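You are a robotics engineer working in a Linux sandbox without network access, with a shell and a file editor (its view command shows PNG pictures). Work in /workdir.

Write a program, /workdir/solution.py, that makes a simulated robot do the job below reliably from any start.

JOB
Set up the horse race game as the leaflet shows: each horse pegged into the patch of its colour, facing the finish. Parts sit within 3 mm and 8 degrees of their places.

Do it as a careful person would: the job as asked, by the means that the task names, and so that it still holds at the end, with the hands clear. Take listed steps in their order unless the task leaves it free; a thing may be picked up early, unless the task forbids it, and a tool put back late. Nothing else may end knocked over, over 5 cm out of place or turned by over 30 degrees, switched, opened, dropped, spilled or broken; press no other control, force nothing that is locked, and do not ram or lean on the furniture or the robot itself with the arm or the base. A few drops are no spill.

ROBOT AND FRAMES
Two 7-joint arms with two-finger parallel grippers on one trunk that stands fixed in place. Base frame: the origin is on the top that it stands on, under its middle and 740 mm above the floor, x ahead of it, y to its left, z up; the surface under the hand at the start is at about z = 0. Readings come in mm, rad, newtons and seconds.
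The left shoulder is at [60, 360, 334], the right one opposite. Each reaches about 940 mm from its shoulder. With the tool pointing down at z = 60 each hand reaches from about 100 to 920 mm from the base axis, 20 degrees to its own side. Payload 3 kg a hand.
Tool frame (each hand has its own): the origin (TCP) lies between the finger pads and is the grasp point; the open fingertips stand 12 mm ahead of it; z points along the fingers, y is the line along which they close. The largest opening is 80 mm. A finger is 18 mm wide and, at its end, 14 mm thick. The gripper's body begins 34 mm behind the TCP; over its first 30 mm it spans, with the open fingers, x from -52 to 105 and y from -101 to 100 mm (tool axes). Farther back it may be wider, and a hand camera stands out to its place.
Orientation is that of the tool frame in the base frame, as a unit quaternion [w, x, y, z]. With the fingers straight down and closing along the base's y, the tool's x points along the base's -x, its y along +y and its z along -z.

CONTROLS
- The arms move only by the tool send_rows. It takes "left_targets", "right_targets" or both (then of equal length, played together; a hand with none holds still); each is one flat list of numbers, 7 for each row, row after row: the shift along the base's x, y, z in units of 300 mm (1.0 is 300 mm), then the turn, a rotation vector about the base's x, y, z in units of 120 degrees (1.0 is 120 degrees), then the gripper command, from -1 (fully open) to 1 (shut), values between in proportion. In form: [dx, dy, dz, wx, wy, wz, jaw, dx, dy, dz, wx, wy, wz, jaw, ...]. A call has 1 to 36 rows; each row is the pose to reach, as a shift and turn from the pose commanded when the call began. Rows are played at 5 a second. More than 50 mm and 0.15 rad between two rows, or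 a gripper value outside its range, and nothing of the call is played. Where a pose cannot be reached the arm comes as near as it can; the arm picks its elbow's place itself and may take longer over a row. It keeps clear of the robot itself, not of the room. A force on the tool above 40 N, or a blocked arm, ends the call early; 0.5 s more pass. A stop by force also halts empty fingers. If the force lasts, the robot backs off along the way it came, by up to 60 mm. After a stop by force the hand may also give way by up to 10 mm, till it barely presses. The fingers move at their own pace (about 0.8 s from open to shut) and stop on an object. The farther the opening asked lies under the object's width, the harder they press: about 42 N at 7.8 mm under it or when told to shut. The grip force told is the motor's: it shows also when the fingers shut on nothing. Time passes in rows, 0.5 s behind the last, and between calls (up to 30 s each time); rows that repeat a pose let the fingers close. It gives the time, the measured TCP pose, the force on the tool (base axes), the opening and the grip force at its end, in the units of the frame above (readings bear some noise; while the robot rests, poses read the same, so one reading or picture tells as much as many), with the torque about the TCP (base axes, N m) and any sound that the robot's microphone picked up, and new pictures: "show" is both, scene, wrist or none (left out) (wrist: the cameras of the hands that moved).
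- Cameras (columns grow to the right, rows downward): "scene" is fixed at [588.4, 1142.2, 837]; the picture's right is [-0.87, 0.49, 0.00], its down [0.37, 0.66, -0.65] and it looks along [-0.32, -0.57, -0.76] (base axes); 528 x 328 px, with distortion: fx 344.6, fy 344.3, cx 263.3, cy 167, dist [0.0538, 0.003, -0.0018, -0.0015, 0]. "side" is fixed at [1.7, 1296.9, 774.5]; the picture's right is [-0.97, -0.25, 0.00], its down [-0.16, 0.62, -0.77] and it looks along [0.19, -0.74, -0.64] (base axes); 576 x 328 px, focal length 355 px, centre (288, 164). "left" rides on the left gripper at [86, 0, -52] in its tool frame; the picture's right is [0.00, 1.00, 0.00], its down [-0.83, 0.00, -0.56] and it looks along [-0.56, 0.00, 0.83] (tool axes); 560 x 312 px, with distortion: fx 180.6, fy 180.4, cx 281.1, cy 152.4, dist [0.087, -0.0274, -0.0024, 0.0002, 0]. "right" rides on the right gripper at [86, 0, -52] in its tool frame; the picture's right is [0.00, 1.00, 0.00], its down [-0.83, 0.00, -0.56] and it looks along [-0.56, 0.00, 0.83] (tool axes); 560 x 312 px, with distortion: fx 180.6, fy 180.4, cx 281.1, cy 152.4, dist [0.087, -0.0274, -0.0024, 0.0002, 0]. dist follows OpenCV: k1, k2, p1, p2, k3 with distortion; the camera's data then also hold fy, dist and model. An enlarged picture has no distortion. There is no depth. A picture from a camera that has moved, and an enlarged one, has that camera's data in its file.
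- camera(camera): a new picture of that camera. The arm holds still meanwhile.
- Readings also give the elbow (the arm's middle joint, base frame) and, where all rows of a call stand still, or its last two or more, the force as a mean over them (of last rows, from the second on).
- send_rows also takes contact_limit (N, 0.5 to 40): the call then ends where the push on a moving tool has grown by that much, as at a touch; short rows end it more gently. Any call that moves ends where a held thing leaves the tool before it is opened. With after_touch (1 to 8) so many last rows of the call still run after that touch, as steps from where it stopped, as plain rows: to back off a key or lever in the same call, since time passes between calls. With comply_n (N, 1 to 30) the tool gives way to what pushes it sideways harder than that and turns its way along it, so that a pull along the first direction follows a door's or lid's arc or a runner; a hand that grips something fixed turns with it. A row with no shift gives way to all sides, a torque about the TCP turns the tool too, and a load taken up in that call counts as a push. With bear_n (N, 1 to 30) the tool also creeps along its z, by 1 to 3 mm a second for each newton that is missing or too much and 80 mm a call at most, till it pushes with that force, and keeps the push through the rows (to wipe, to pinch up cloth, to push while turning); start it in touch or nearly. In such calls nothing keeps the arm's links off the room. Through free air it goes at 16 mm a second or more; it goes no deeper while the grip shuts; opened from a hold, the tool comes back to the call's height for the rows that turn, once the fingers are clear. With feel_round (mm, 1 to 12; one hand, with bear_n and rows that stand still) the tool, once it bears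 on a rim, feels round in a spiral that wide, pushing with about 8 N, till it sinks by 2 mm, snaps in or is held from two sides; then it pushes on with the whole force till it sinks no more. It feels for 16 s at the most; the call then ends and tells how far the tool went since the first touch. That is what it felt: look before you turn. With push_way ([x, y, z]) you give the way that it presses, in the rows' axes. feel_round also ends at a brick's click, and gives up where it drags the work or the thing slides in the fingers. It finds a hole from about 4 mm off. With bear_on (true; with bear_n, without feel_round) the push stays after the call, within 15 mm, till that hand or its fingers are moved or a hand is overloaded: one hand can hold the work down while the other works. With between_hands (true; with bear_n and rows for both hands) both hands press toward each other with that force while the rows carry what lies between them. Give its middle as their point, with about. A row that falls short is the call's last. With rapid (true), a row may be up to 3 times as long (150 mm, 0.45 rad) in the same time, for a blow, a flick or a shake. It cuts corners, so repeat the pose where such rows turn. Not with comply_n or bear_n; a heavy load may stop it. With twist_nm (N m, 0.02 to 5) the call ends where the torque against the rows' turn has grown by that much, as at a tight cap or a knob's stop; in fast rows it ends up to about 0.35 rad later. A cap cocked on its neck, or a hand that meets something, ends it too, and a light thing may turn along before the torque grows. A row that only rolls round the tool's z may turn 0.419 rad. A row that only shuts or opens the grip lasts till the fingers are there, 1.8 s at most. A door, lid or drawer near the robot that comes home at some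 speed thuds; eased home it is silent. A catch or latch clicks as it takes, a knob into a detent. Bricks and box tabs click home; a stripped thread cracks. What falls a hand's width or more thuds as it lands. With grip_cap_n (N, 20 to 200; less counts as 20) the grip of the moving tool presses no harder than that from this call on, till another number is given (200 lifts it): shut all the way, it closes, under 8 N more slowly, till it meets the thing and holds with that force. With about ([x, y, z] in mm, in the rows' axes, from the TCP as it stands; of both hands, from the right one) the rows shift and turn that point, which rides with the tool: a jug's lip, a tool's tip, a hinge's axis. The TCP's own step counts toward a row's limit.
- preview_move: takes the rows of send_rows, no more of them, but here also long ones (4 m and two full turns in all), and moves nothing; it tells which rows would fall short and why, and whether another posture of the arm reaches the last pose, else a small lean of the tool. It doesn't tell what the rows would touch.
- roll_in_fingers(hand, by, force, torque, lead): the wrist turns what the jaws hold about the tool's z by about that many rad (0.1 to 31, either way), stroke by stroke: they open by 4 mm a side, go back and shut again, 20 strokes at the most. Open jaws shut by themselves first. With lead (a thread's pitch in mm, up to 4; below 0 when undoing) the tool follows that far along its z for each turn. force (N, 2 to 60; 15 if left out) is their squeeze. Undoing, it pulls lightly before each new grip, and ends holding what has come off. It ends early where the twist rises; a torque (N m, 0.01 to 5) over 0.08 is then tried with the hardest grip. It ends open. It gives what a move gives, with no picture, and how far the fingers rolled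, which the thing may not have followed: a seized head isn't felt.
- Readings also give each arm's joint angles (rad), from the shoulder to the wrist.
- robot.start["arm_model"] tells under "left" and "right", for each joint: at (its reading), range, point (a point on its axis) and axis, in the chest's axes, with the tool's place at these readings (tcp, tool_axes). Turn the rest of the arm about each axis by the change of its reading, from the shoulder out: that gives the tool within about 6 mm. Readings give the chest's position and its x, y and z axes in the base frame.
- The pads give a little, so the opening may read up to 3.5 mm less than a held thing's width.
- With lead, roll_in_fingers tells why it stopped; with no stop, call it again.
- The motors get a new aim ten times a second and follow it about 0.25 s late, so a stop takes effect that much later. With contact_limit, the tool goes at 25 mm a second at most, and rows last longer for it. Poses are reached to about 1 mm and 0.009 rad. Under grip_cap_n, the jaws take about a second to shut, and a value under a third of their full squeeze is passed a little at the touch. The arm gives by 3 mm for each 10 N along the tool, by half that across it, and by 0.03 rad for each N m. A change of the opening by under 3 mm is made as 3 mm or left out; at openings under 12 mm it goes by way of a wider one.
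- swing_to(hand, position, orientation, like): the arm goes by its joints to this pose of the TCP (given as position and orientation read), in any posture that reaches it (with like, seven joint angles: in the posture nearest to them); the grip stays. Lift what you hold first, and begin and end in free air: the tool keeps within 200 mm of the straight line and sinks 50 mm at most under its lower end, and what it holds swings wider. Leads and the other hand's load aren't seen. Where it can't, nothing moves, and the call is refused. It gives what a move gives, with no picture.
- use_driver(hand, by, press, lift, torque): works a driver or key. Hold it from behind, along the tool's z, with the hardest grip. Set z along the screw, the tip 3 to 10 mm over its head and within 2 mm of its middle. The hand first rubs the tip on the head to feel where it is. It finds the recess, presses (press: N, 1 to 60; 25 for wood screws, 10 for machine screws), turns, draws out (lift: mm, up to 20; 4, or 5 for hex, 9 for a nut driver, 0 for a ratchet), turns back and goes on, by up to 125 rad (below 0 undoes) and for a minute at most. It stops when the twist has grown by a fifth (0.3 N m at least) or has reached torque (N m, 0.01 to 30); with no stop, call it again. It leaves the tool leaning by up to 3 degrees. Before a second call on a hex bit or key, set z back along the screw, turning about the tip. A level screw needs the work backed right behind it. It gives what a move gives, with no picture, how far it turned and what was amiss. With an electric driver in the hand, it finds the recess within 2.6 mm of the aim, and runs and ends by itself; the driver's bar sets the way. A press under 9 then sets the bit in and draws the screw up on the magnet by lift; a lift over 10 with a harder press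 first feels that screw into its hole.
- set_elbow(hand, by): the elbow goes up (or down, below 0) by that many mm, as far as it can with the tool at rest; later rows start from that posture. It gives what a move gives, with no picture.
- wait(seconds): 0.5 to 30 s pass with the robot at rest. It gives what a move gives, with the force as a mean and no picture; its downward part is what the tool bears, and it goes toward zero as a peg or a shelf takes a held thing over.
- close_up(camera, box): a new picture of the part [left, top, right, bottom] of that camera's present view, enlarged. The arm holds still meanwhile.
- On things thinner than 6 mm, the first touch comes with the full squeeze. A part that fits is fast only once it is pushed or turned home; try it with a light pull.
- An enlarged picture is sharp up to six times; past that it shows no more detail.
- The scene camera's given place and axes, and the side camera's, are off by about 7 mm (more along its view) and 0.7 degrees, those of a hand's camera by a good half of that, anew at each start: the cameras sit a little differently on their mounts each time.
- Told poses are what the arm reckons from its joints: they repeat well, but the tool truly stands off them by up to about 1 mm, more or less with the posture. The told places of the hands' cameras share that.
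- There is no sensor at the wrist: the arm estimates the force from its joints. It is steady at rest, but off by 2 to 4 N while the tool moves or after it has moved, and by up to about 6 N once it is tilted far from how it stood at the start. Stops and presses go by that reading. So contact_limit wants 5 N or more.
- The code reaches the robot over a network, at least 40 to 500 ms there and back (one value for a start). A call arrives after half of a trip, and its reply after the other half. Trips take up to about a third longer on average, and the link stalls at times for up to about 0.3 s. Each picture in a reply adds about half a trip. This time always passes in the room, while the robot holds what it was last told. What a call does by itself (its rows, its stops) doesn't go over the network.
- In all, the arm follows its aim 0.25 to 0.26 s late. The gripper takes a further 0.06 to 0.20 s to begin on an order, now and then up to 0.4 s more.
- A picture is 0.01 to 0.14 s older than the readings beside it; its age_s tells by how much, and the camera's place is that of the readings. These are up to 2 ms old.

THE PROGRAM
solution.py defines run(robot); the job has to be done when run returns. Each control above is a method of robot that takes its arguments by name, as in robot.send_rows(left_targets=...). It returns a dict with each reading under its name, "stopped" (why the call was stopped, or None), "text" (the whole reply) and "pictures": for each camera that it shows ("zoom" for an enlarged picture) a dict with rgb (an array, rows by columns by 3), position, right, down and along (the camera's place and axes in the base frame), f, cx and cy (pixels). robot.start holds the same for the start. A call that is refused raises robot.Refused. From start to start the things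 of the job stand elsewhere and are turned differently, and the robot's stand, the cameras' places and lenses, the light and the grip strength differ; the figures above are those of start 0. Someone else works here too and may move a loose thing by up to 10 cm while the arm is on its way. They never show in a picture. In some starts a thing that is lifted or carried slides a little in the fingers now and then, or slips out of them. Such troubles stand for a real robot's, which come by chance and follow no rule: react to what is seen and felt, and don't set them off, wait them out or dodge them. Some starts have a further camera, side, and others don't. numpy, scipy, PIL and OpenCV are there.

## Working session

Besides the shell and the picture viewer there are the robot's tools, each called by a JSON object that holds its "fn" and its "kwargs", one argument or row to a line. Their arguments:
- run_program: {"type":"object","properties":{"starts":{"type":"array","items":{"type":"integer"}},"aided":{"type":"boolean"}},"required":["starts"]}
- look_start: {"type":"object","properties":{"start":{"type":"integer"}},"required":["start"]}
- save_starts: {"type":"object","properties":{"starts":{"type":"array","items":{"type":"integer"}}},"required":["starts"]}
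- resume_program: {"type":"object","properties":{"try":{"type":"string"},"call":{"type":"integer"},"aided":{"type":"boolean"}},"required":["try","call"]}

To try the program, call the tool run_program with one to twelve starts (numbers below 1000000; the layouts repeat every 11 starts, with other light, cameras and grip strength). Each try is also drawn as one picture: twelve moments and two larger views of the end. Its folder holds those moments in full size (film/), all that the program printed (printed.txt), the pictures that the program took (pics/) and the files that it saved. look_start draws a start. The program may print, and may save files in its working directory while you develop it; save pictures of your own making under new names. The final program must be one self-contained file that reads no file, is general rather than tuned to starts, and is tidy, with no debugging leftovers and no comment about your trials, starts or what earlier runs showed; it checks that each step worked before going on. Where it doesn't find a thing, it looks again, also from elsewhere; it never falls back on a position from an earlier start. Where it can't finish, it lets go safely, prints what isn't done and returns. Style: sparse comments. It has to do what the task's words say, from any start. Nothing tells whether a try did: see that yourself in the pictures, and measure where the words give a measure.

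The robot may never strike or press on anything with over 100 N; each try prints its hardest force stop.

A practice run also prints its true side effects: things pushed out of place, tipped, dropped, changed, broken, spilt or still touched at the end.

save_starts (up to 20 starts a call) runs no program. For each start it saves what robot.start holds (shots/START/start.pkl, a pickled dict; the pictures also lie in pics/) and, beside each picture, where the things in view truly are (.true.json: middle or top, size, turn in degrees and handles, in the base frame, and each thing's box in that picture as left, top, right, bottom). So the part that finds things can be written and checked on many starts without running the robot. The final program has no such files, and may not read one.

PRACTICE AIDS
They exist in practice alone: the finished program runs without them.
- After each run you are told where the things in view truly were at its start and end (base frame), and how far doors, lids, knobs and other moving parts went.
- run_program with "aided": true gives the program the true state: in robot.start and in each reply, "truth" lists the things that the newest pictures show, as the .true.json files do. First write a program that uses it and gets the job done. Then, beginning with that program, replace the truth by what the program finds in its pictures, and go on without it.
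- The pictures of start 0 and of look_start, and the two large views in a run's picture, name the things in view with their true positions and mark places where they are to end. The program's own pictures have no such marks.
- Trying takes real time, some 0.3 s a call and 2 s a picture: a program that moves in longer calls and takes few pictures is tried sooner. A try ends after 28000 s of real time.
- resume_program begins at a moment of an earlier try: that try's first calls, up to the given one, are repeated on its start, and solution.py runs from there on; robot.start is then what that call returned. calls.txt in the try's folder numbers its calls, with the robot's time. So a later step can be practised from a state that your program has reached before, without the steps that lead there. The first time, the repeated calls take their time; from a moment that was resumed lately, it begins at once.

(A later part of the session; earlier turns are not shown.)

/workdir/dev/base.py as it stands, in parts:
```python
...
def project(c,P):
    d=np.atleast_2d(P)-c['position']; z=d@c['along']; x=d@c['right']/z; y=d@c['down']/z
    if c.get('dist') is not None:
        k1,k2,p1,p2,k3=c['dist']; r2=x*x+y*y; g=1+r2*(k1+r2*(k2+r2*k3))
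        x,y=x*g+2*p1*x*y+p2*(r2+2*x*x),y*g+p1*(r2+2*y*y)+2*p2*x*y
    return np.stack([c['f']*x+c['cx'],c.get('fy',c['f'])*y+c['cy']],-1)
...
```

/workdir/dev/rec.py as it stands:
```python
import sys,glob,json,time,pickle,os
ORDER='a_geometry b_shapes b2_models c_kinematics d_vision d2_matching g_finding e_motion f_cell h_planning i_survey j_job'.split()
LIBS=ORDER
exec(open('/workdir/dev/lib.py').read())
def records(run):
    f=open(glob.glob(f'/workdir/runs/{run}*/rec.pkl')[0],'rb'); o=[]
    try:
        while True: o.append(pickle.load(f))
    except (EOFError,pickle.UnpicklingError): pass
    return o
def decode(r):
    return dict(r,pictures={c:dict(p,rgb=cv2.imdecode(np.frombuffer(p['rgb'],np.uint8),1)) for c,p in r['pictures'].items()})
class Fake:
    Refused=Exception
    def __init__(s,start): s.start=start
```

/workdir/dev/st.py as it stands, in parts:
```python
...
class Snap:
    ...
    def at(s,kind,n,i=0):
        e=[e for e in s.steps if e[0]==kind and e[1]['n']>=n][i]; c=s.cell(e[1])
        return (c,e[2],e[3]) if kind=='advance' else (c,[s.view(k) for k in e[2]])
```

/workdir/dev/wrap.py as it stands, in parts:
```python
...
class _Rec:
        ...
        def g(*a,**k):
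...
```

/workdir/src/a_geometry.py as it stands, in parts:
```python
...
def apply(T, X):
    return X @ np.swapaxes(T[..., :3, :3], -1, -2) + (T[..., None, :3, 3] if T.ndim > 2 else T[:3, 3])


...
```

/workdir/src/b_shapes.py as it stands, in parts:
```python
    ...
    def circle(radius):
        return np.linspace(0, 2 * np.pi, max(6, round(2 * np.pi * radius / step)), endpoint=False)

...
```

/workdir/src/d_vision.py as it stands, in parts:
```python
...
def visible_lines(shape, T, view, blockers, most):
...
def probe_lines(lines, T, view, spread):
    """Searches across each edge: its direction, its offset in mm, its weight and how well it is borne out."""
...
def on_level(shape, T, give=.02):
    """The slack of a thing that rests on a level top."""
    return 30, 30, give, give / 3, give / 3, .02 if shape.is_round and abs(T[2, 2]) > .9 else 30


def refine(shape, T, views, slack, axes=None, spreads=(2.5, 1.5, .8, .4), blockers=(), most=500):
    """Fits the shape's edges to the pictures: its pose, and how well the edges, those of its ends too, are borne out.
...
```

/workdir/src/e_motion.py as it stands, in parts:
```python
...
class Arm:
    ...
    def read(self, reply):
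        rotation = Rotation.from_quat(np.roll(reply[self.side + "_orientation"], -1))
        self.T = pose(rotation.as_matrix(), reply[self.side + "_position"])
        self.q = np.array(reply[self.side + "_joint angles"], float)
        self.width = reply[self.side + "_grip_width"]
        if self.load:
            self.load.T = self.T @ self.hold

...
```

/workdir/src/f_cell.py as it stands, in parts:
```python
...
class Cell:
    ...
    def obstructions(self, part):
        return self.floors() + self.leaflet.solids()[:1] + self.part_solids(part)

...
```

View /workdir/runs/033_start771/film.png

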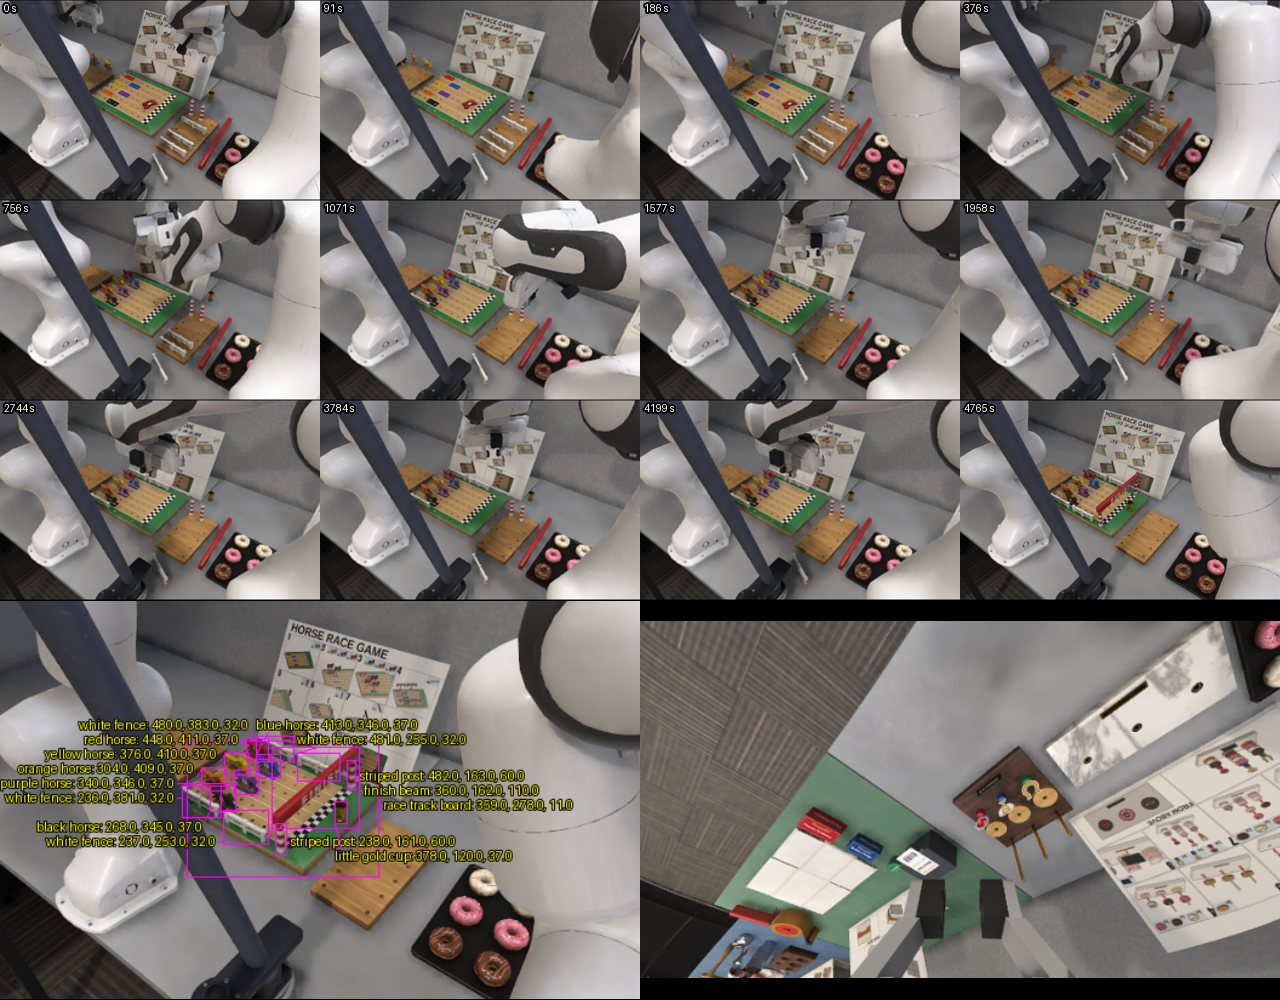

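```bash
cd /workdir/runs; sed -n 259,285p 033_start771/log.txt | cut -c1-260; echo ...; tail -n +1020 033_start771/log.txt | grep -nE "===|HALT|NO WAY|SHOVE|INSERT False|MAKE ROOM|SET ASIDE|REVIEW|end|fit inspect|plan" | cut -c1-220 | tail -50; cat ../dev/t4.py; cat ../dev/st.py
```

```text
 457  905.2  187 ===  fence [  24. -122.    0.]
 457  905.2  189  plan fence [123.6 -16.4  20. ] 2.3 [r c0.4 tilt15 roll-0 at[-48.   0.  19.] w10+14] [r c0.4 tilt15 roll0 at[-48.   0.  19.] w10+7]
 457  905.2  189   pick
 464  921.5  189     fit inspect fence 0.38 [-0.5  1.1  0.1 -0.  -0.   0.3] yaw 60.8 tilt 0.0 
 464  921.5  189 HUNT fence
 469  924.8  190 tour [array([ 428.8, -115.4,  347.2])]
 474  935.8  190 tour [array([ 199.8, -206.4,  371. ]), array([394.2, 148.4, 370.6])]
 474  935.8  191     seat fence False False 0.06 0.15 0.06 0.14 
 474  935.8  200    search fence [(0.66, 123, -16, 20), (0.37, 269, -137, 20), (0.36, 134, 4, 20), (0.34, 254, -134, 20), (0.32, 254, -139, 20)]
 474  935.8  224    tumbled fence [(0.56, 123, -16, 20, 0), (0.56, 123, -16, 20, 0), (0.42, 117, -11, 22, 25), (0.41, 119, -10, 24, 25)]
 474  935.8  224 stock; missing [] True
 474  935.8  224  found fence [123.  -15.7  20. ] tilt 0 0 
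 474  935.8  225  plan fence [123.  -15.7  20. ] 2.2 [r c0.3 tilt15 roll-0 at[-48.   0.  19.] w10+14] [r c0.4 tilt15 roll0 at[-48.   0.  19.] w10+7]
 474  935.8  225   pick
 478  969.0  225     fit inspect fence 0.38 [0.1 0.4 0.1 0.  0.  0. ] yaw 60.8 tilt 0.0 
 478  969.0  225 HUNT fence
 483  972.2  226 tour [array([ 428.6, -114.6,  347.1])]
 488  983.5  226 tour [array([ 199.9, -205.3,  371.1]), array([394.2, 149.6, 370.5])]
 488  983.5  227     seat fence False False 0.07 0.13 0.07 0.14 
 488  983.5  236    search fence [(0.64, 123, -15, 20), (0.36, 134, 4, 20), (0.35, 119, -13, 20), (0.35, 258, -134, 20), (0.35, 268, -137, 20)]
 488  983.5  269    tumbled fence [(0.57, 123, -16, 20, 0), (0.57, 123, -16, 20, 0), (0.56, 123, -16, 20, 0), (0.54, 123, -15, 20, 1)]
 488  983.5  269 stock; missing [] True
 488  983.5  269  found fence [123.1 -15.4  20. ] tilt 0 0 
 488  983.5  271  plan fence [123.1 -15.4  20. ] 2.2 [r c0.3 tilt15 roll-0 at[-48.   0.  19.] w10+14] [r c0.4 tilt15 roll0 at[-48.   0.  19.] w10+7]
 488  983.5  271   pick
 492 1017.4  271     fit inspect fence 0.39 [-0.1  0.3  0.1 -0.   0.   0.1] yaw 60.8 tilt 0.0 
 492 1017.4  271 HUNT fence
...
2:1492 4156.2 3129     fit inspect fence 0.37 [ 0.1  0.4  0.1 -0.   0.   0.1] yaw 60.7 tilt 0.0 
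11:1504 4167.8 3169  plan fence [122.9 -15.3  20. ] 2.2 [r c0.3 tilt15 roll-0 at[-48.   0.  19.] w10+14] [r c0.4 tilt15 roll0 at[-48.   0.  19.] w10+7]
13:1508 4201.6 3169     fit inspect fence 0.37 [-0.1 -0.1  0.2 -0.   0.   0.1] yaw 60.7 tilt 0.0 
22:1520 4213.0 3201  plan fence [122.8 -15.4  20. ] 2.2 [r c0.3 tilt15 roll-0 at[-48.   0.  19.] w10+14] [r c0.4 tilt15 roll0 at[-48.   0.  19.] w10+7]
24:1524 4247.0 3201     fit inspect fence 0.39 [0.1 0.2 0.1 0.  0.  0.1] yaw 60.8 tilt 0.0 
33:1534 4261.0 3232 ===  cup [158.  18.   0.]
34:1534 4261.0 3234  plan cup [547.7  20.   24.9] 0.3 [l c0.2 tilt15 roll0 at[-0.  0. 32.] w26+14] [l c0.1 tilt15 roll0 at[-0.  0. 32.] w26+7]
36:1542 4306.9 3235     fit inspect cup 0.69 [-0.  -0.1 -0.5 -0.   0.  -0. ] yaw 0.0 tilt 0.2 
37:1542 4306.9 3235     fit inspect cup 0.37 [-5.  -5.   0.1  0.   0.  -0. ] yaw 0.0 tilt 179.9 
40:1546 4314.0 3235  plan cup [547.4  20.1  84.2] 0.1 [l c0.1 tilt15 roll0 at[-0. -0. 32.] w26+7]
50:1557 4328.7 3236 ===  post [116. 122.   0.]
51:1557 4328.7 3241  plan post [407.9  35.9  58. ] 0.1 [l c0.0 tilt0 roll-0 at[-0.  0. 57.] w14+14] [l c0.0 tilt0 roll0 at[-0.  0. 57.] w14+7]
53:1561 4337.5 3241     fit inspect post 0.62 [ 0.5 -0.8 -0.2 -0.1 -0.  -0. ] yaw 0.0 tilt 0.1 
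56:1565 4344.5 3241  plan post [407.8  35.4 116.9] 0.0 [l c0.0 tilt0 roll0 at[-1. -0. 57.] w15+7]
66:1575 4359.2 3242 ===  post [ 116. -122.    0.]
67:1575 4359.2 3249  plan post [405.5 -11.4  58. ] 0.1 [r c0.0 tilt0 roll0 at[-0.  0. 57.] w14+14] [r c0.1 tilt0 roll0 at[-0.  0. 57.] w14+7]
69:1582 4380.0 3250     fit inspect post 0.50 [-0.3  0.1 -0.4 -0.1  0.1  0. ] yaw -0.0 tilt 0.1 
70:1582 4380.0 3250     fit inspect post 0.40 [ 0.1  0.2 -0.2 -0.   0.   0. ] yaw 0.0 tilt 0.0 
79:1594 4392.6 3286  plan post [405.1 -11.4  58. ] 0.1 [r c0.0 tilt0 roll-0 at[-0.  0. 57.] w14+14] [r c0.1 tilt0 roll0 at[-0.  0. 57.] w14+7]
81:1598 4429.6 3286     fit inspect post 0.50 [ 0.3  0.3 -0.4 -0.   0.1  0. ] yaw -0.0 tilt 0.1 
84:1602 4437.4 3287  plan post [405.3 -11.8 116.4] 0.1 [r c0.1 tilt0 roll0 at[-1.  0. 57.] w15+7]
94:1612 4453.8 3288 ===  beam [116.   0.  75.]
95:1612 4453.8 3289  plan beam [ 346.3 -111.2   13. ] 1.3 [r c0.4 tilt0 roll-0 at[-55.   0.  18.] w16+14] [r c0.1 tilt0 roll0 at[-55.   0.  18.] w16+7]
97:1617 4459.8 3289     fit inspect beam 0.76 [ 2.1  1.7 -1.1  0.   0.1  0.2] yaw 3.5 tilt 0.1 
99:1619 4465.7 3289 HALT in pick the beam was missed
117:1639 4502.1 3311  plan beam [ 347.1 -109.8   13. ] 1.6 [l c0.6 tilt15 roll0 at[-54.   0.  18.] w16+14] [l c0.2 tilt15 roll0 at[-54.   0.  18.] w16+7]
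119:1646 4519.6 3312     fit inspect beam 0.81 [-0.3 -1.5 -0.6 -0.   0.   0.2] yaw 3.5 tilt 0.0 
122:1650 4526.6 3312  plan beam [ 346.4 -109.1   68.1] 0.1 [l c0.1 tilt13 roll0 at[-53.  -0.  21.] w17+7]
131:1660 4539.6 3313 REVIEW
147:1665 4543.0 3315 ===  fence [  24. -122.    0.]
148:1665 4543.0 3327  plan fence [123.  -15.3  20. ] 12.6 [r c0.3 tilt15 roll0 at[-48.   0.  19.] w10+14] <meet [390. 190. 167.] w8> <meet [401. 236. 208.] w8> [r c0.3 tilt0 roll0 at[24.  0. 19.] w8+7]
150:1673 4575.1 3327     fit inspect fence 0.40 [-0.   0.1  0.2 -0.   0.   0.1] yaw 60.8 tilt 0.0 
159:1683 4589.0 3374  plan fence [123.2 -15.6  20. ] 12.6 [r c1.5 tilt45 roll-0 at[24.  0. 25.] w8+14] <meet [366. 213. 270.] w20> <meet [416. 215. 195.] w8> [r c0.3 tilt0 roll0 at[24.  0. 19.] w8+7]
161:1687 4626.0 3374     fit inspect fence 0.55 [-0.2 -0.2  0.1  0.   0.  -0.1] yaw 60.6 tilt 0.0 
164:1691 4632.9 3379  plan fence [123.  -15.6  79.1] 10.8 <meet [366. 213. 270.] w20> <meet [416. 215. 195.] w8> [r c0.3 tilt0 roll0 at[24.  0. 19.] w8+7]
167:1699 4653.2 3385  plan fence [383.5 226.9 257.2] 10.8 <meet [366. 214. 269.] w20> <meet [416. 215. 195.] w8> [r c0.3 tilt0 roll0 at[24.  0. 19.] w8+7]
173:1716 4689.3 3390  plan fence [383.7 229.5 255. ] 5.4 <meet [416. 215. 195.] w8> [r c0.3 tilt0 roll0 at[24.  0. 19.] w8+7]
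179:1732 4725.3 3391  plan fence [389.6 226.7 184. ] 0.2 [r c0.2 tilt0 roll-0 at[24.  0. 20.] w9+7]
189:1742 4740.4 3392 HALT in place the fence is not seen to be down
196:1750 4749.5 3394 REVIEW
213:1757 4764.6 3396 end
exec(open('/workdir/dev/st.py').read())
S=Snap(sys.argv[1]); c,views=S.at('stock',int(sys.argv[2])); P=np.array([float(a) for a in sys.argv[3:6]])
ims=[]
for v in views:
    if v.shows(P[None])[0]:
        u=v.project(P); r=int(75*v.f/np.linalg.norm(P-v.eye))
        im=cv2.getRectSubPix(v.raw,(2*r,2*r),tuple(map(float,u))); im=cv2.resize(im,(320,320),interpolation=cv2.INTER_CUBIC)
        cv2.putText(im,str(v.eye.round().astype(int)),(3,15),0,.5,(255,255,0),1); ims.append(im)
ims=ims[:8]
while len(ims)%4: ims.append(ims[0]*0)
cv2.imwrite('/workdir/dev/g.png',np.vstack([np.hstack(ims[i:i+4]) for i in range(0,len(ims),4)])[...,::-1])
exec(open('/workdir/dev/rec.py').read())
np.set_printoptions(precision=1,suppress=True,linewidth=220)
exec(open('/workdir/dev/wrap.py').read().split('_K=')[0].replace('# DEV',''))
class Snap:
    def __init__(s,run):
        s.dir=glob.glob(f'/workdir/runs/{run}')[0]; s.start=pickle.load(open(s.dir+'/rec.pkl','rb')); f=open(s.dir+'/snap.pkl','rb'); s.pics={}; s.steps=[]
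        try:
            while True:
                e=pickle.load(f)
                if e[0]=='view': s.pics[e[1]]=e[2:]
                else: s.steps.append(e)
        except (EOFError,pickle.UnpicklingError): pass
    def cell(s,st):
        c=Cell(Fake(s.start)); c.surveyed=st['surveyed']; c.truth=st['truth']; c.n=st['n']
        for t,(T,k,na) in zip([c.board,c.leaflet]+c.blocks+c.parts,st['things']): t.T,t.known,t.not_at=T,k,list(na)
        for a,d in zip(c.arms,st['arms']):
            a.__dict__.update(d); a.barred=list(a.barred); a.load=None if d['load'] is None else c.parts[d['load']]
        return c
    def view(s,key):
        p,cast,mount,bl=s.pics[key]; p=dict(p,rgb=cv2.imdecode(np.frombuffer(p['rgb'],np.uint8),1))
        v=View(p,cast,mount,[Box(-b[2],b[2],b[1]) if b[0]=='box' else Ball(b[1],b[2]) for b in bl]); v.raw=p['rgb']; return v
    def at(s,kind,n,i=0):
        e=[e for e in s.steps if e[0]==kind and e[1]['n']>=n][i]; c=s.cell(e[1])
        return (c,e[2],e[3]) if kind=='advance' else (c,[s.view(k) for k in e[2]])
```

```bash
cd /workdir; cat src/d_vision.py src/d2_matching.py src/g_finding.py
```

```text
# ---------------------------------------------------------------- seeing

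def colour_cast(rgb):
    """The camera's gain for each colour, from the grey things that fill most of a picture."""
    tone = np.log(rgb.reshape(-1, 3)[::7] + 1.0)
    tone = tone[(tone.min(1) > 3.7) & (tone.max(1) < 5.45)]
    tone, cast = tone - tone.mean(1, keepdims=True), np.zeros(3)
    for radius in (.25, .12, .06):
        cast = np.median(np.vstack([tone[np.linalg.norm(tone - cast, axis=1) < radius], cast]), 0)
    return np.exp(cast).astype(np.float32)


class View:
    def __init__(self, picture, cast=1, mount=EYE, blockers=()):
        axes = np.column_stack([picture[k] for k in ("right", "down", "along")])
        self.told = pose(Rotation.from_matrix(axes).as_matrix(), picture["position"])
        self.tool, self.blockers = self.told @ inv(CAMERA), list(blockers)
        self.f, self.principal = picture["f"], np.array([picture["cx"], picture["cy"]])
        self.size = np.array(picture["rgb"].shape[1::-1])
        self.rgb = cv2.GaussianBlur(picture["rgb"].astype(np.float32) / cast, (0, 0), .7)
        tone = np.log(self.rgb + 14)
        grey = tone.mean(2, keepdims=True)
        self.tone = grey + 2 * (tone - grey)
        self.remount(mount)

    def remount(self, mount):
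        self.T = self.told @ mount
        self.eye = self.T[:3, 3]

    def project(self, X):
        d = (X - self.eye) @ self.T[:3, :3]
        return d[..., :2] / np.maximum(d[..., 2:], 1e-3) * self.f + self.principal

    def shows(self, X, blockers=()):
        uv = self.project(X)
        inside = ((uv > 2) & (uv < self.size - 3)).all(-1)
        inside[inside] = ~hidden(self.blockers + list(blockers), X[inside], self.eye)
        return inside

    def sample(self, image, uv):
        uv = np.clip(uv, -1, 2000).astype(np.float32)
        return cv2.remap(image, uv[..., 0], uv[..., 1], cv2.INTER_LINEAR, borderMode=cv2.BORDER_REPLICATE)


def visible_lines(shape, T, view, blockers, most):
    eye = apply(inv(T), view.eye)
    lines = shape.lines(eye)
    keep = np.flatnonzero(view.shows(apply(T, lines[0] + .5 * lines[2]), blockers))
    keep = keep[np.linspace(0, len(keep) - 1, min(len(keep), most)).astype(int)]
    keep = keep[~shape.shades(lines[0][keep] + .55 * lines[2][keep], eye)]
    return [column[keep] for column in lines]


def probe_lines(lines, T, view, spread):
    """Searches across each edge: its direction, its offset in mm, its weight and how well it is borne out."""
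    X, tangent, _, _, polarity = lines
    across = unit(np.cross(tangent, X - apply(inv(T), view.eye)))
    uv = view.project(apply(T, X))
    normal = unit(view.project(apply(T, X + .1 * tangent)) - uv)[:, ::-1] * [1, -1]
    scale = dot(view.project(apply(T, X + .1 * across)) - uv, normal) * 10
    normal, scale = normal * np.sign(scale)[:, None], np.abs(scale) + 1e-6
    sigma = np.maximum(spread * scale, .8)
    pitch = np.maximum(.8, sigma / 3.2)[:, None]
    steps = np.arange(-10, 11) * pitch
    profile = view.sample(view.tone, uv[:, None] + steps[..., None] * normal[:, None])
    change = profile[:, 2:] - profile[:, :-2]
    strength = np.where(polarity[:, None] != 0, (-polarity[:, None] * change.mean(2)).clip(0), np.sqrt((change ** 2).mean(2)))
    before, peak, after = strength[:, :-2], strength[:, 1:-1], strength[:, 2:]
    is_peak = (peak > before) & (peak >= after)
    offset = is_peak * (steps[:, 2:-2] + pitch * .5 * (before - after) / np.minimum(before - 2 * peak + after, -1e-6))
    weight = is_peak * peak ** 2 / (peak ** 2 + .01) * np.exp(-.5 * (offset / sigma[:, None]) ** 2)
    support = weight.max(1)
    weight = weight ** 2 * np.sqrt(peak)
    return across, dot(weight, offset) / (weight.sum(1) + 1e-9) / scale, support * (spread * scale / sigma) ** 2, support


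def on_level(shape, T, give=.02):
    """The slack of a thing that rests on a level top."""
    return 30, 30, give, give / 3, give / 3, .02 if shape.is_round and abs(T[2, 2]) > .9 else 30


def refine(shape, T, views, slack, axes=None, spreads=(2.5, 1.5, .8, .4), blockers=(), most=500):
    """Fits the shape's edges to the pictures: its pose, and how well the edges, those of its ends too, are borne out.

    Slack is how far (mm, degrees) it may leave T along the axes.
    """
    base = pose(np.eye(3) if axes is None else axes[:3, :3], apply(T, shape.centre))
    stiffness = np.diag(1 / (np.array(slack) * np.repeat([1, np.pi / 180], 3)) ** 2)
    change, start = np.zeros(6), inv(base) @ T
    for spread in spreads:
        lines = [visible_lines(shape, T, view, blockers, most) for view in views]
        seen = [(found, view) for found, view in zip(lines, views) if len(found[0]) > 5]
        for _ in range(3):
            normal, pull, local = stiffness.copy(), -stiffness @ change, inv(base) @ T
            for found, view in seen:
                across, offset, weight, _ = probe_lines(found, T, view, spread)
                across = across @ local[:3, :3].T
                slope = np.hstack([across, np.cross(apply(local, found[0]) - change[:3], across)])
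                weight = weight * np.where(found[3], 1, .5) / (2 * spread) ** 2
                normal += slope.T * weight @ slope
                pull += slope.T * weight @ offset
            change += 1.3 * np.linalg.solve(normal, pull)
            T = base @ twist(change) @ start
    probes = [np.column_stack(probe_lines(found, T, view, .4))[found[3]] for found, view in seen]
    lengthwise, support = np.vstack(probes + [np.zeros((8, 6))])[:, [0, 5]].T
    return T, min(support.mean(), .22 + (support @ lengthwise ** 2 + .05) / (lengthwise @ lengthwise + .5))


def lock_on_board(view, board):
    """The board's pose as the picture has it, tried from ever farther round the given one, and its support."""
    fits = []
    for reach in (13, 26):
        if not fits or fits[0][1] < .6:
            fits += [refine(BOARD, board @ shift(*offset), [view], [30] * 6, spreads=(6, 4, 2.5, 1.5, .8, .4, .4), most=900)
                     for offset in lattice(*[span(-reach, reach, 13)] * 2)]
            fits.sort(key=lambda fit: -fit[1])
    return fits[0]


def calibrate(views, board, give):
    """The camera's true place on its hand and the board's pose, which may shift by give; None if the pictures don't tell."""
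    fits = [(view, *lock_on_board(view, board)) for view in views]
    pairs = [(view, T) for view, T, support in fits if support > .5]
    corners = lattice((-70, 70), (-60, 60), (0,))
    leeway = np.array([4, 4, 4, .008, .008, .008, give, give, .5, .001, .001, give / 300])

    def gaps(v):
        true = apply(board @ twist(v[6:]), corners)
        return np.array([apply(view.told @ twist(v[:6]) @ inv(view.told) @ T, corners) - true for view, T in pairs])

    while len(pairs) >= (2 if give > 1 else 1):
        v = least_squares(lambda v: np.append(gaps(v), v / leeway), np.zeros(12), loss="soft_l1").x
        errors = np.linalg.norm(gaps(v), axis=-1).mean(1)
        if errors.max() < 4:
            return twist(v[:6]), board @ twist(v[6:])
        del pairs[errors.argmax()]
    return None


# ---------------------------------------------------------------- finding things by their colours

# Hue and its tolerance in degrees, least and most saturation.
HUES = {"red": (1, 10, .38, 2), "orange": (21.5, 5.5, .56, 2), "wood": (33, 6, .27, .72), "yellow": (43.5, 6, .56, 2),
        "gold": (39, 10, .62, 2), "green": (128, 25, .2, 2), "blue": (222, 16, .33, 2), "purple": (273, 20, .22, 2)}
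PLAN_LEVEL, UNSEEN = 20, .25


def ramp(value, start, end):
    return np.clip((value - start) / (end - start), 0, 1)


def disc(radius):
    return cv2.getStructuringElement(cv2.MORPH_ELLIPSE, (2 * int(max(1, round(radius))) + 1,) * 2)


def grain(image, scale):
    """Edges as a field of vectors at twice their angle, so that a dark and a light side count alike."""
    image = image.reshape(*image.shape[:2], -1)
    slope = (np.gradient(image, axis=0) + 1j * np.gradient(image, axis=1)) ** 2
    field = slope.mean(2) / (np.abs(slope).mean(2) + scale ** 2)
    return np.dstack([field.real, field.imag]).astype(np.float32)


class Plan:
    """A picture laid flat on a level plane, as a map for each colour."""

    def __init__(self, view, lo, hi, step, blockers=(), known=()):
        self.view, self.lo, self.step, self.known, self.maps = view, np.array(lo, float), step, known, {}
        xs, ys = (np.arange(a, b, step) for a, b in zip(lo, hi))
        X = lattice(xs, ys, [PLAN_LEVEL]).reshape(len(xs), len(ys), 3)
        uv = view.project(X)
        self.rgb = view.sample(view.rgb, uv)
        self.hue, self.saturation, self.value = cv2.split(cv2.cvtColor(self.rgb, cv2.COLOR_RGB2HSV))
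        ground = view.eye + (X[::2, ::2] - view.eye) * (view.eye[2] - 4) / (view.eye[2] - PLAN_LEVEL)
        self.seen = cv2.resize(view.shows(ground, blockers).astype(np.float32), self.hue.shape[::-1])
        self.grain = grain(view.sample(view.tone, uv), .07) * self.seen[..., None]

    def cells(self, X):
        eye = self.view.eye
        flat = eye + (X - eye) * ((eye[2] - PLAN_LEVEL) / np.maximum(eye[2] - X[..., 2:], 20))
        return np.rint((flat[..., :2] - self.lo) / self.step).astype(int)

    def likeness(self, colour):
        if colour in HUES:
            hue, tolerance, least, most = HUES[colour]
            off = (self.hue - hue + 180) % 360 - 180
            return (np.exp(-np.abs(off / tolerance) ** 3 / 2) * ramp(self.saturation, least - .1, least + .1)
                    * ramp(self.saturation, most + .08, most - .08) * ramp(self.value, 15, 35))
        level = self.rgb[..., 1].clip(0, 255)
        ground = cv2.medianBlur(level.astype(np.uint8), int(75 / self.step) | 1)
        contrast = (level + 5) / (ground + 5.0)
        return (ramp(contrast, 1.12, 1.45) if colour == "white" else ramp(contrast, .72, .48)) * ramp(self.saturation, .38, .24)

    def map(self, colour):
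        """How like the colour each cell is, leaving out what the known things account for."""
        if colour not in self.maps:
            taken = np.zeros(self.hue.shape, np.uint8)
            for thing in self.known:
                cells = self.cells(apply(thing.T, thing.shape.skin[thing.colours == colour]))
                cells = cells[((cells >= 0) & (cells < taken.shape)).all(1)]
                taken[cells[:, 0], cells[:, 1]] = 1
            taken = cv2.dilate(taken, disc(6 / self.step))
            self.maps[colour] = (self.likeness(colour) * (1 - taken) * self.seen).astype(np.float32)
        return self.maps[colour]

    def cut(self, image, corner, size):
        offset = np.float32([[1, 0, -corner[1]], [0, 1, -corner[0]]])
        return cv2.warpAffine(image, offset, (int(size[1]), int(size[0])), flags=cv2.INTER_NEAREST)

    def scores(self, thing, T, reach):
        """How well the thing's colours and its outline fit, for each shift of T by up to reach cells."""
        shape, eye = thing.shape, apply(inv(T), self.view.eye)
        front = np.flatnonzero(shape.normals @ (eye - shape.centre) > 0)
        front = front[np.argsort(shape.skin[front] @ (eye - shape.centre))]
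        cells, border = self.cells(apply(T, shape.skin[front])), 3
        corner = cells.min(0) - border
        cells, size = cells - corner, cells.max(0) - corner + border + 1
        nearest = np.full(size, -1)
        nearest[cells[:, 0], cells[:, 1]] = front
        body = cv2.morphologyEx((nearest >= 0).astype(np.float32), cv2.MORPH_CLOSE, disc(1))
        surround, palette = cv2.dilate(body, disc(border)) - body, thing.palette[nearest]
        weight = (nearest >= 0) * (palette >= 0) * (.25 + (shape.normals[nearest] @ T[2, :3]).clip(0))
        outline = grain(cv2.GaussianBlur(body, (3, 3), 0), .4)
        window = corner - reach, size + 2 * reach
        colours, unseen = 0, UNSEEN * (1 - self.cut(self.seen, *window))
        for index, colour in enumerate(thing.shades):
            stencil = weight * (palette == index) / (weight.sum() + 1e-6) - (colour == thing.colour) * .6 * surround / surround.sum()
            colours += cv2.matchTemplate(self.cut(self.map(colour), *window) + unseen, stencil.astype(np.float32), cv2.TM_CCORR)
        edges = cv2.matchTemplate(self.cut(self.grain, *window), outline, cv2.TM_CCORR)
        return np.array([colours, edges / np.linalg.norm(outline, axis=2).sum()])

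    def worth(self, centre, radius):
        """How much the picture tells of a place: the share that it shows, times its sharpness there."""
        cells = int(radius / self.step) + 1
        share = self.cut(self.seen, self.cells(centre) - cells, (2 * cells, 2 * cells)).mean()
        return share * min(2.5, self.view.f / np.linalg.norm(centre - self.view.eye))

    def peaks(self, thing):
        """Spots where the thing's colour stands out in a streak of about its size."""
        _, width, length = np.sort(thing.shape.hi - thing.shape.lo) / (2 * self.step)
        image = cv2.resize(self.map(thing.colour), None, fx=.5, fy=.5, interpolation=cv2.INTER_AREA)
        half, blur, best = int(max(.5 * length, 1.2 * width)) + 2, width / 6 + .5, 0
        u, v = np.mgrid[-half:half + 1, -half:half + 1]
        for a in np.linspace(0, np.pi, int(4 + .6 * length / blur), endpoint=False):
            along, across = u * np.cos(a) + v * np.sin(a), v * np.cos(a) - u * np.sin(a)
            middle, flanks = (np.exp(-((np.abs(across) - aside) / blur) ** 2 / 2) * (np.abs(along) < .42 * length)
                              for aside in (0, .75 * width + 1.5))
            kernel = middle / middle.sum() - flanks / flanks.sum()
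            best = np.maximum(best, cv2.filter2D(image, -1, kernel, borderType=cv2.BORDER_CONSTANT))
        cells = np.argwhere((best == cv2.dilate(best, np.ones((7, 7)))) & (best > .07))
        return [(best[tuple(cell)], self.lo + (2 * cell + .5) * self.step) for cell in cells]


Find = namedtuple("Find", "score T")


def resting_poses(shape, floors):
    """The ways in which a shape may rest on floors at these heights, with its middle over the origin."""
    poses = []
    for roll, pitch, period in shape.stances:
        T = turn("x", roll) @ turn("y", pitch) @ shift(*-shape.centre)
        T = shift(z=-apply(T, shape.skin)[:, 2].min()) @ T
        heights = floors + [floor - PEG for floor in floors if floor and not roll and shape is not BEAM]
        count = max(1, round(period / min(15, 4.5 + 600 / shape.size)))
        poses += [shift(z=z) @ turn("z", period * (k / count - .5)) @ T for z in heights for k in range(count)]
    return poses


def telling(plans, shape, centre, count):
    """The plans that tell most about a place, with their weights."""
    pairs = sorted(((plan.worth(centre, shape.size / 3), plan) for plan in plans), key=lambda pair: -pair[0])
    used = [pair for pair in pairs[:count] if pair[0] > .3 * pairs[0][0]]
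    return [(worth / sum(worth for worth, _ in used), plan) for worth, plan in used]


def is_borne(shape, T, floors):
    """Whether a thing at T rests on the table or on one of the floors, without being sunk into one."""
    X = apply(T, shape.hull)
    gap = clearance(floors, X)
    return gap[shape.hull[:, 2] > -.5].min() > -3.5 and (X[:, 2].min() < 3 or gap[X[:, 2] < X[:, 2].min() + 1].min() < 1.5)


def rate(thing, T, used, reach):
    """The best place within reach of T over the level, by the thing's colours and outline."""
    step = used[0][1].step
    cells = int(reach / step)
    scores = sum(weight * np.tensordot([.5, 1.2], plan.scores(thing, T, cells), 1) for weight, plan in used)
    best = np.array(np.unravel_index(scores.argmax(), scores.shape))
    return Find(scores.max(), shift(*(best - cells) * step) @ T)


def ranked(finds):
    return sorted(finds, key=lambda find: -find.score)


def distinct(shape, finds, gap, count):
    """The best finds that lie this far from each other."""
    kept = []
    for find in ranked(finds):
        if len(kept) < count and all(shape.offset(find.T, other.T) > gap for other in kept):
            kept.append(find)
    return kept


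def match(thing, plans, eye, spot, floors):
    """Poses at which the thing's colours fit round a spot seen from eye, the best first."""
    shape, centre = thing.shape, np.append(spot, PLAN_LEVEL)
    used, found = telling(plans, shape, centre, 2), []
    heights = {round(box.centre[2] + box.extent[2]) for box in floors if box.distance(centre) < .6 * shape.size}
    for T in resting_poses(shape, [0] + sorted(heights)[-1:]) if used else ():
        rise = (apply(T, shape.centre)[2] - PLAN_LEVEL) / (eye[2] - PLAN_LEVEL)
        found.append(rate(thing, shift(*spot + (eye[:2] - spot) * rise) @ T, used, max(20, .2 * shape.size)))
    return [find for find in ranked(found)[:40] if not floors or is_borne(shape, find.T, floors)]


def headroom(shape, T, floors):
    """How far a thing at T can sink before it meets the table or a floor."""
    X = apply(T, shape.hull)
    tops = [(floor.distance(X * [1, 1, 0] + Z_AXIS) < 0) * 2 * floor.half[2] for floor in floors]
    return (X[:, 2] - np.max(tops + [0 * X[:, 2]], 0)).min()


def tumble(thing, centre, plans, floors):
    """Poses at any tilt at which the thing's colours fit round a place, as of one that fell and leans on something."""
    shape, rng = thing.shape, np.random.default_rng(0)
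    used, middle = telling(plans, shape, centre, 3), shift(*-shape.centre)
    levers = np.linalg.norm(np.cross(np.eye(3), shape.hi - shape.lo), axis=1) / 2
    finds = []
    for R in Rotation.random(1200, random_state=rng).as_matrix() if used else ():
        T, ray = pose(R, centre) @ middle, used[0][1].view.eye - centre
        if np.ptp(apply(T, shape.hull)[:, 2]) < 105:
            T = shift(*-headroom(shape, T, floors) * ray / ray[2]) @ T
            finds.append(rate(thing, T, used, max(20, .2 * shape.size)))
    for spread in (8, 6, 4, 3, 2, 1.5):
        finds = distinct(shape, finds, 1.5 * spread, 8)
        for T, jolt in itertools.product([find.T for find in finds], spread * rng.normal(size=(20, 4))):
            T = shift(z=.6 * jolt[3]) @ T @ inv(middle) @ twist(np.r_[0, 0, 0, jolt[:3] / levers]) @ middle
            finds.append(rate(thing, shift(z=max(0, -PEG - headroom(shape, T, floors))) @ T, used, 4 + 2 * spread))
    return distinct(shape, finds, 5, 6)


def judge(thing, T, plans, blockers, give=.02):
    """Fits the thing to the pictures from T on, and tells how well its edges and colours are borne out."""
    shape, edges, colours = thing.shape, 0, 0
    used = telling(plans, shape, apply(T, shape.centre), 3)
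    spreads = [spread for spread in (6, 4, 2.5, 1.5, .8) if spread <= 1.5 * plans[0].step]
    T, _ = refine(shape, T, [plan.view for _, plan in used], on_level(shape, T, give), None, spreads, blockers, 250)
    for weight, plan in used:
        own, support = refine(shape, T, [plan.view], (1, 1, .5, .5, .5, 1), None, (.7, .4), blockers, 300)
        edges += weight * support
        colours += weight * plan.scores(thing, own, 1)[0].max()
    return Find(edges + .5 * colours, own if len(used) == 1 else T)


def search(thing, plans, floors=(), blockers=(), spots=5):
    """Where the thing may be, the likeliest place first."""
    shape, tried, rough = thing.shape, [], []
    for plan in plans:
        plan.maps.pop(thing.colour, None)
    peaks = sorted(((*peak, plan.view.eye) for plan in plans for peak in plan.peaks(thing)), key=lambda peak: -peak[0])
    for strength, spot, eye in peaks:
        if len(tried) < spots and strength > .25 * peaks[0][0] and all(np.linalg.norm(spot - other) > max(16, .16 * shape.size) for other in tried):
            tried.append(spot)
            rough += match(thing, plans, eye, spot, floors)[:10]
    rough, corners, starts = ranked(rough), shape.corners(), []
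    for score, T in rough:
        gaps = [np.abs(apply(T, corners) - apply(other, corners)).max() for other in starts]
        if score > .45 * rough[0][0] and min(gaps, default=99) > 8 and sum(np.linalg.norm(apply(T - other, shape.centre)) < 30 for other in starts) < 4:
            starts.append(T)
    return ranked(judge(thing, T, plans, blockers) for T in starts[:4 + spots])
```

```bash
cd /workdir; cat dev/rec.py | head -30; cat > dev/u1.py <<'E'
exec(open('/workdir/dev/st.py').read())
S=Snap(sys.argv[1]); c,views=S.at('stock',int(sys.argv[2])); P=np.array([float(a) for a in sys.argv[3:6]])
c2,_,_=S.at('advance',int(sys.argv[2]))
part=min([p for p in c2.parts if p.T is not None],key=lambda p:np.linalg.norm(p.centre-P))
v=views[-1]; T,s=refine(part.shape,part.T,[v],on_level(part.shape,part.T,.6),blockers=c2.obstructions(part)); print(s,v.f,v.eye,part.name)
im=v.raw.copy(); k=2; im=cv2.resize(im,None,fx=k,fy=k,interpolation=cv2.INTER_CUBIC); raw=im.copy()
L=visible_lines(part.shape,T,v,c2.obstructions(part),500); _,_,_,sup=probe_lines(L,T,v,.4)
for u,a,sure in zip(v.project(apply(T,L[0])),sup,L[3]):
    cv2.circle(im,tuple(((u+.5)*k).astype(int).tolist()),2 if sure else 1,(int(255*(1-a)),int(255*a),0),-1)
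cv2.imwrite('dev/g.png',np.vstack([raw,im])[...,::-1])
E
python3 dev/u1.py 033_start771 474 123 -15 20
```

```text
import sys,glob,json,time,pickle,os
ORDER='a_geometry b_shapes b2_models c_kinematics d_vision d2_matching g_finding e_motion f_cell h_planning i_survey j_job'.split()
LIBS=ORDER
exec(open('/workdir/dev/lib.py').read())
def records(run):
    f=open(glob.glob(f'/workdir/runs/{run}*/rec.pkl')[0],'rb'); o=[]
    try:
        while True: o.append(pickle.load(f))
    except (EOFError,pickle.UnpicklingError): pass
    return o
def decode(r):
    return dict(r,pictures={c:dict(p,rgb=cv2.imdecode(np.frombuffer(p['rgb'],np.uint8),1)) for c,p in r['pictures'].items()})
class Fake:
    Refused=Exception
    def __init__(s,start): s.start=start
0.3783308977255191 339.9 [196.2 112.5 109.5] fence
```

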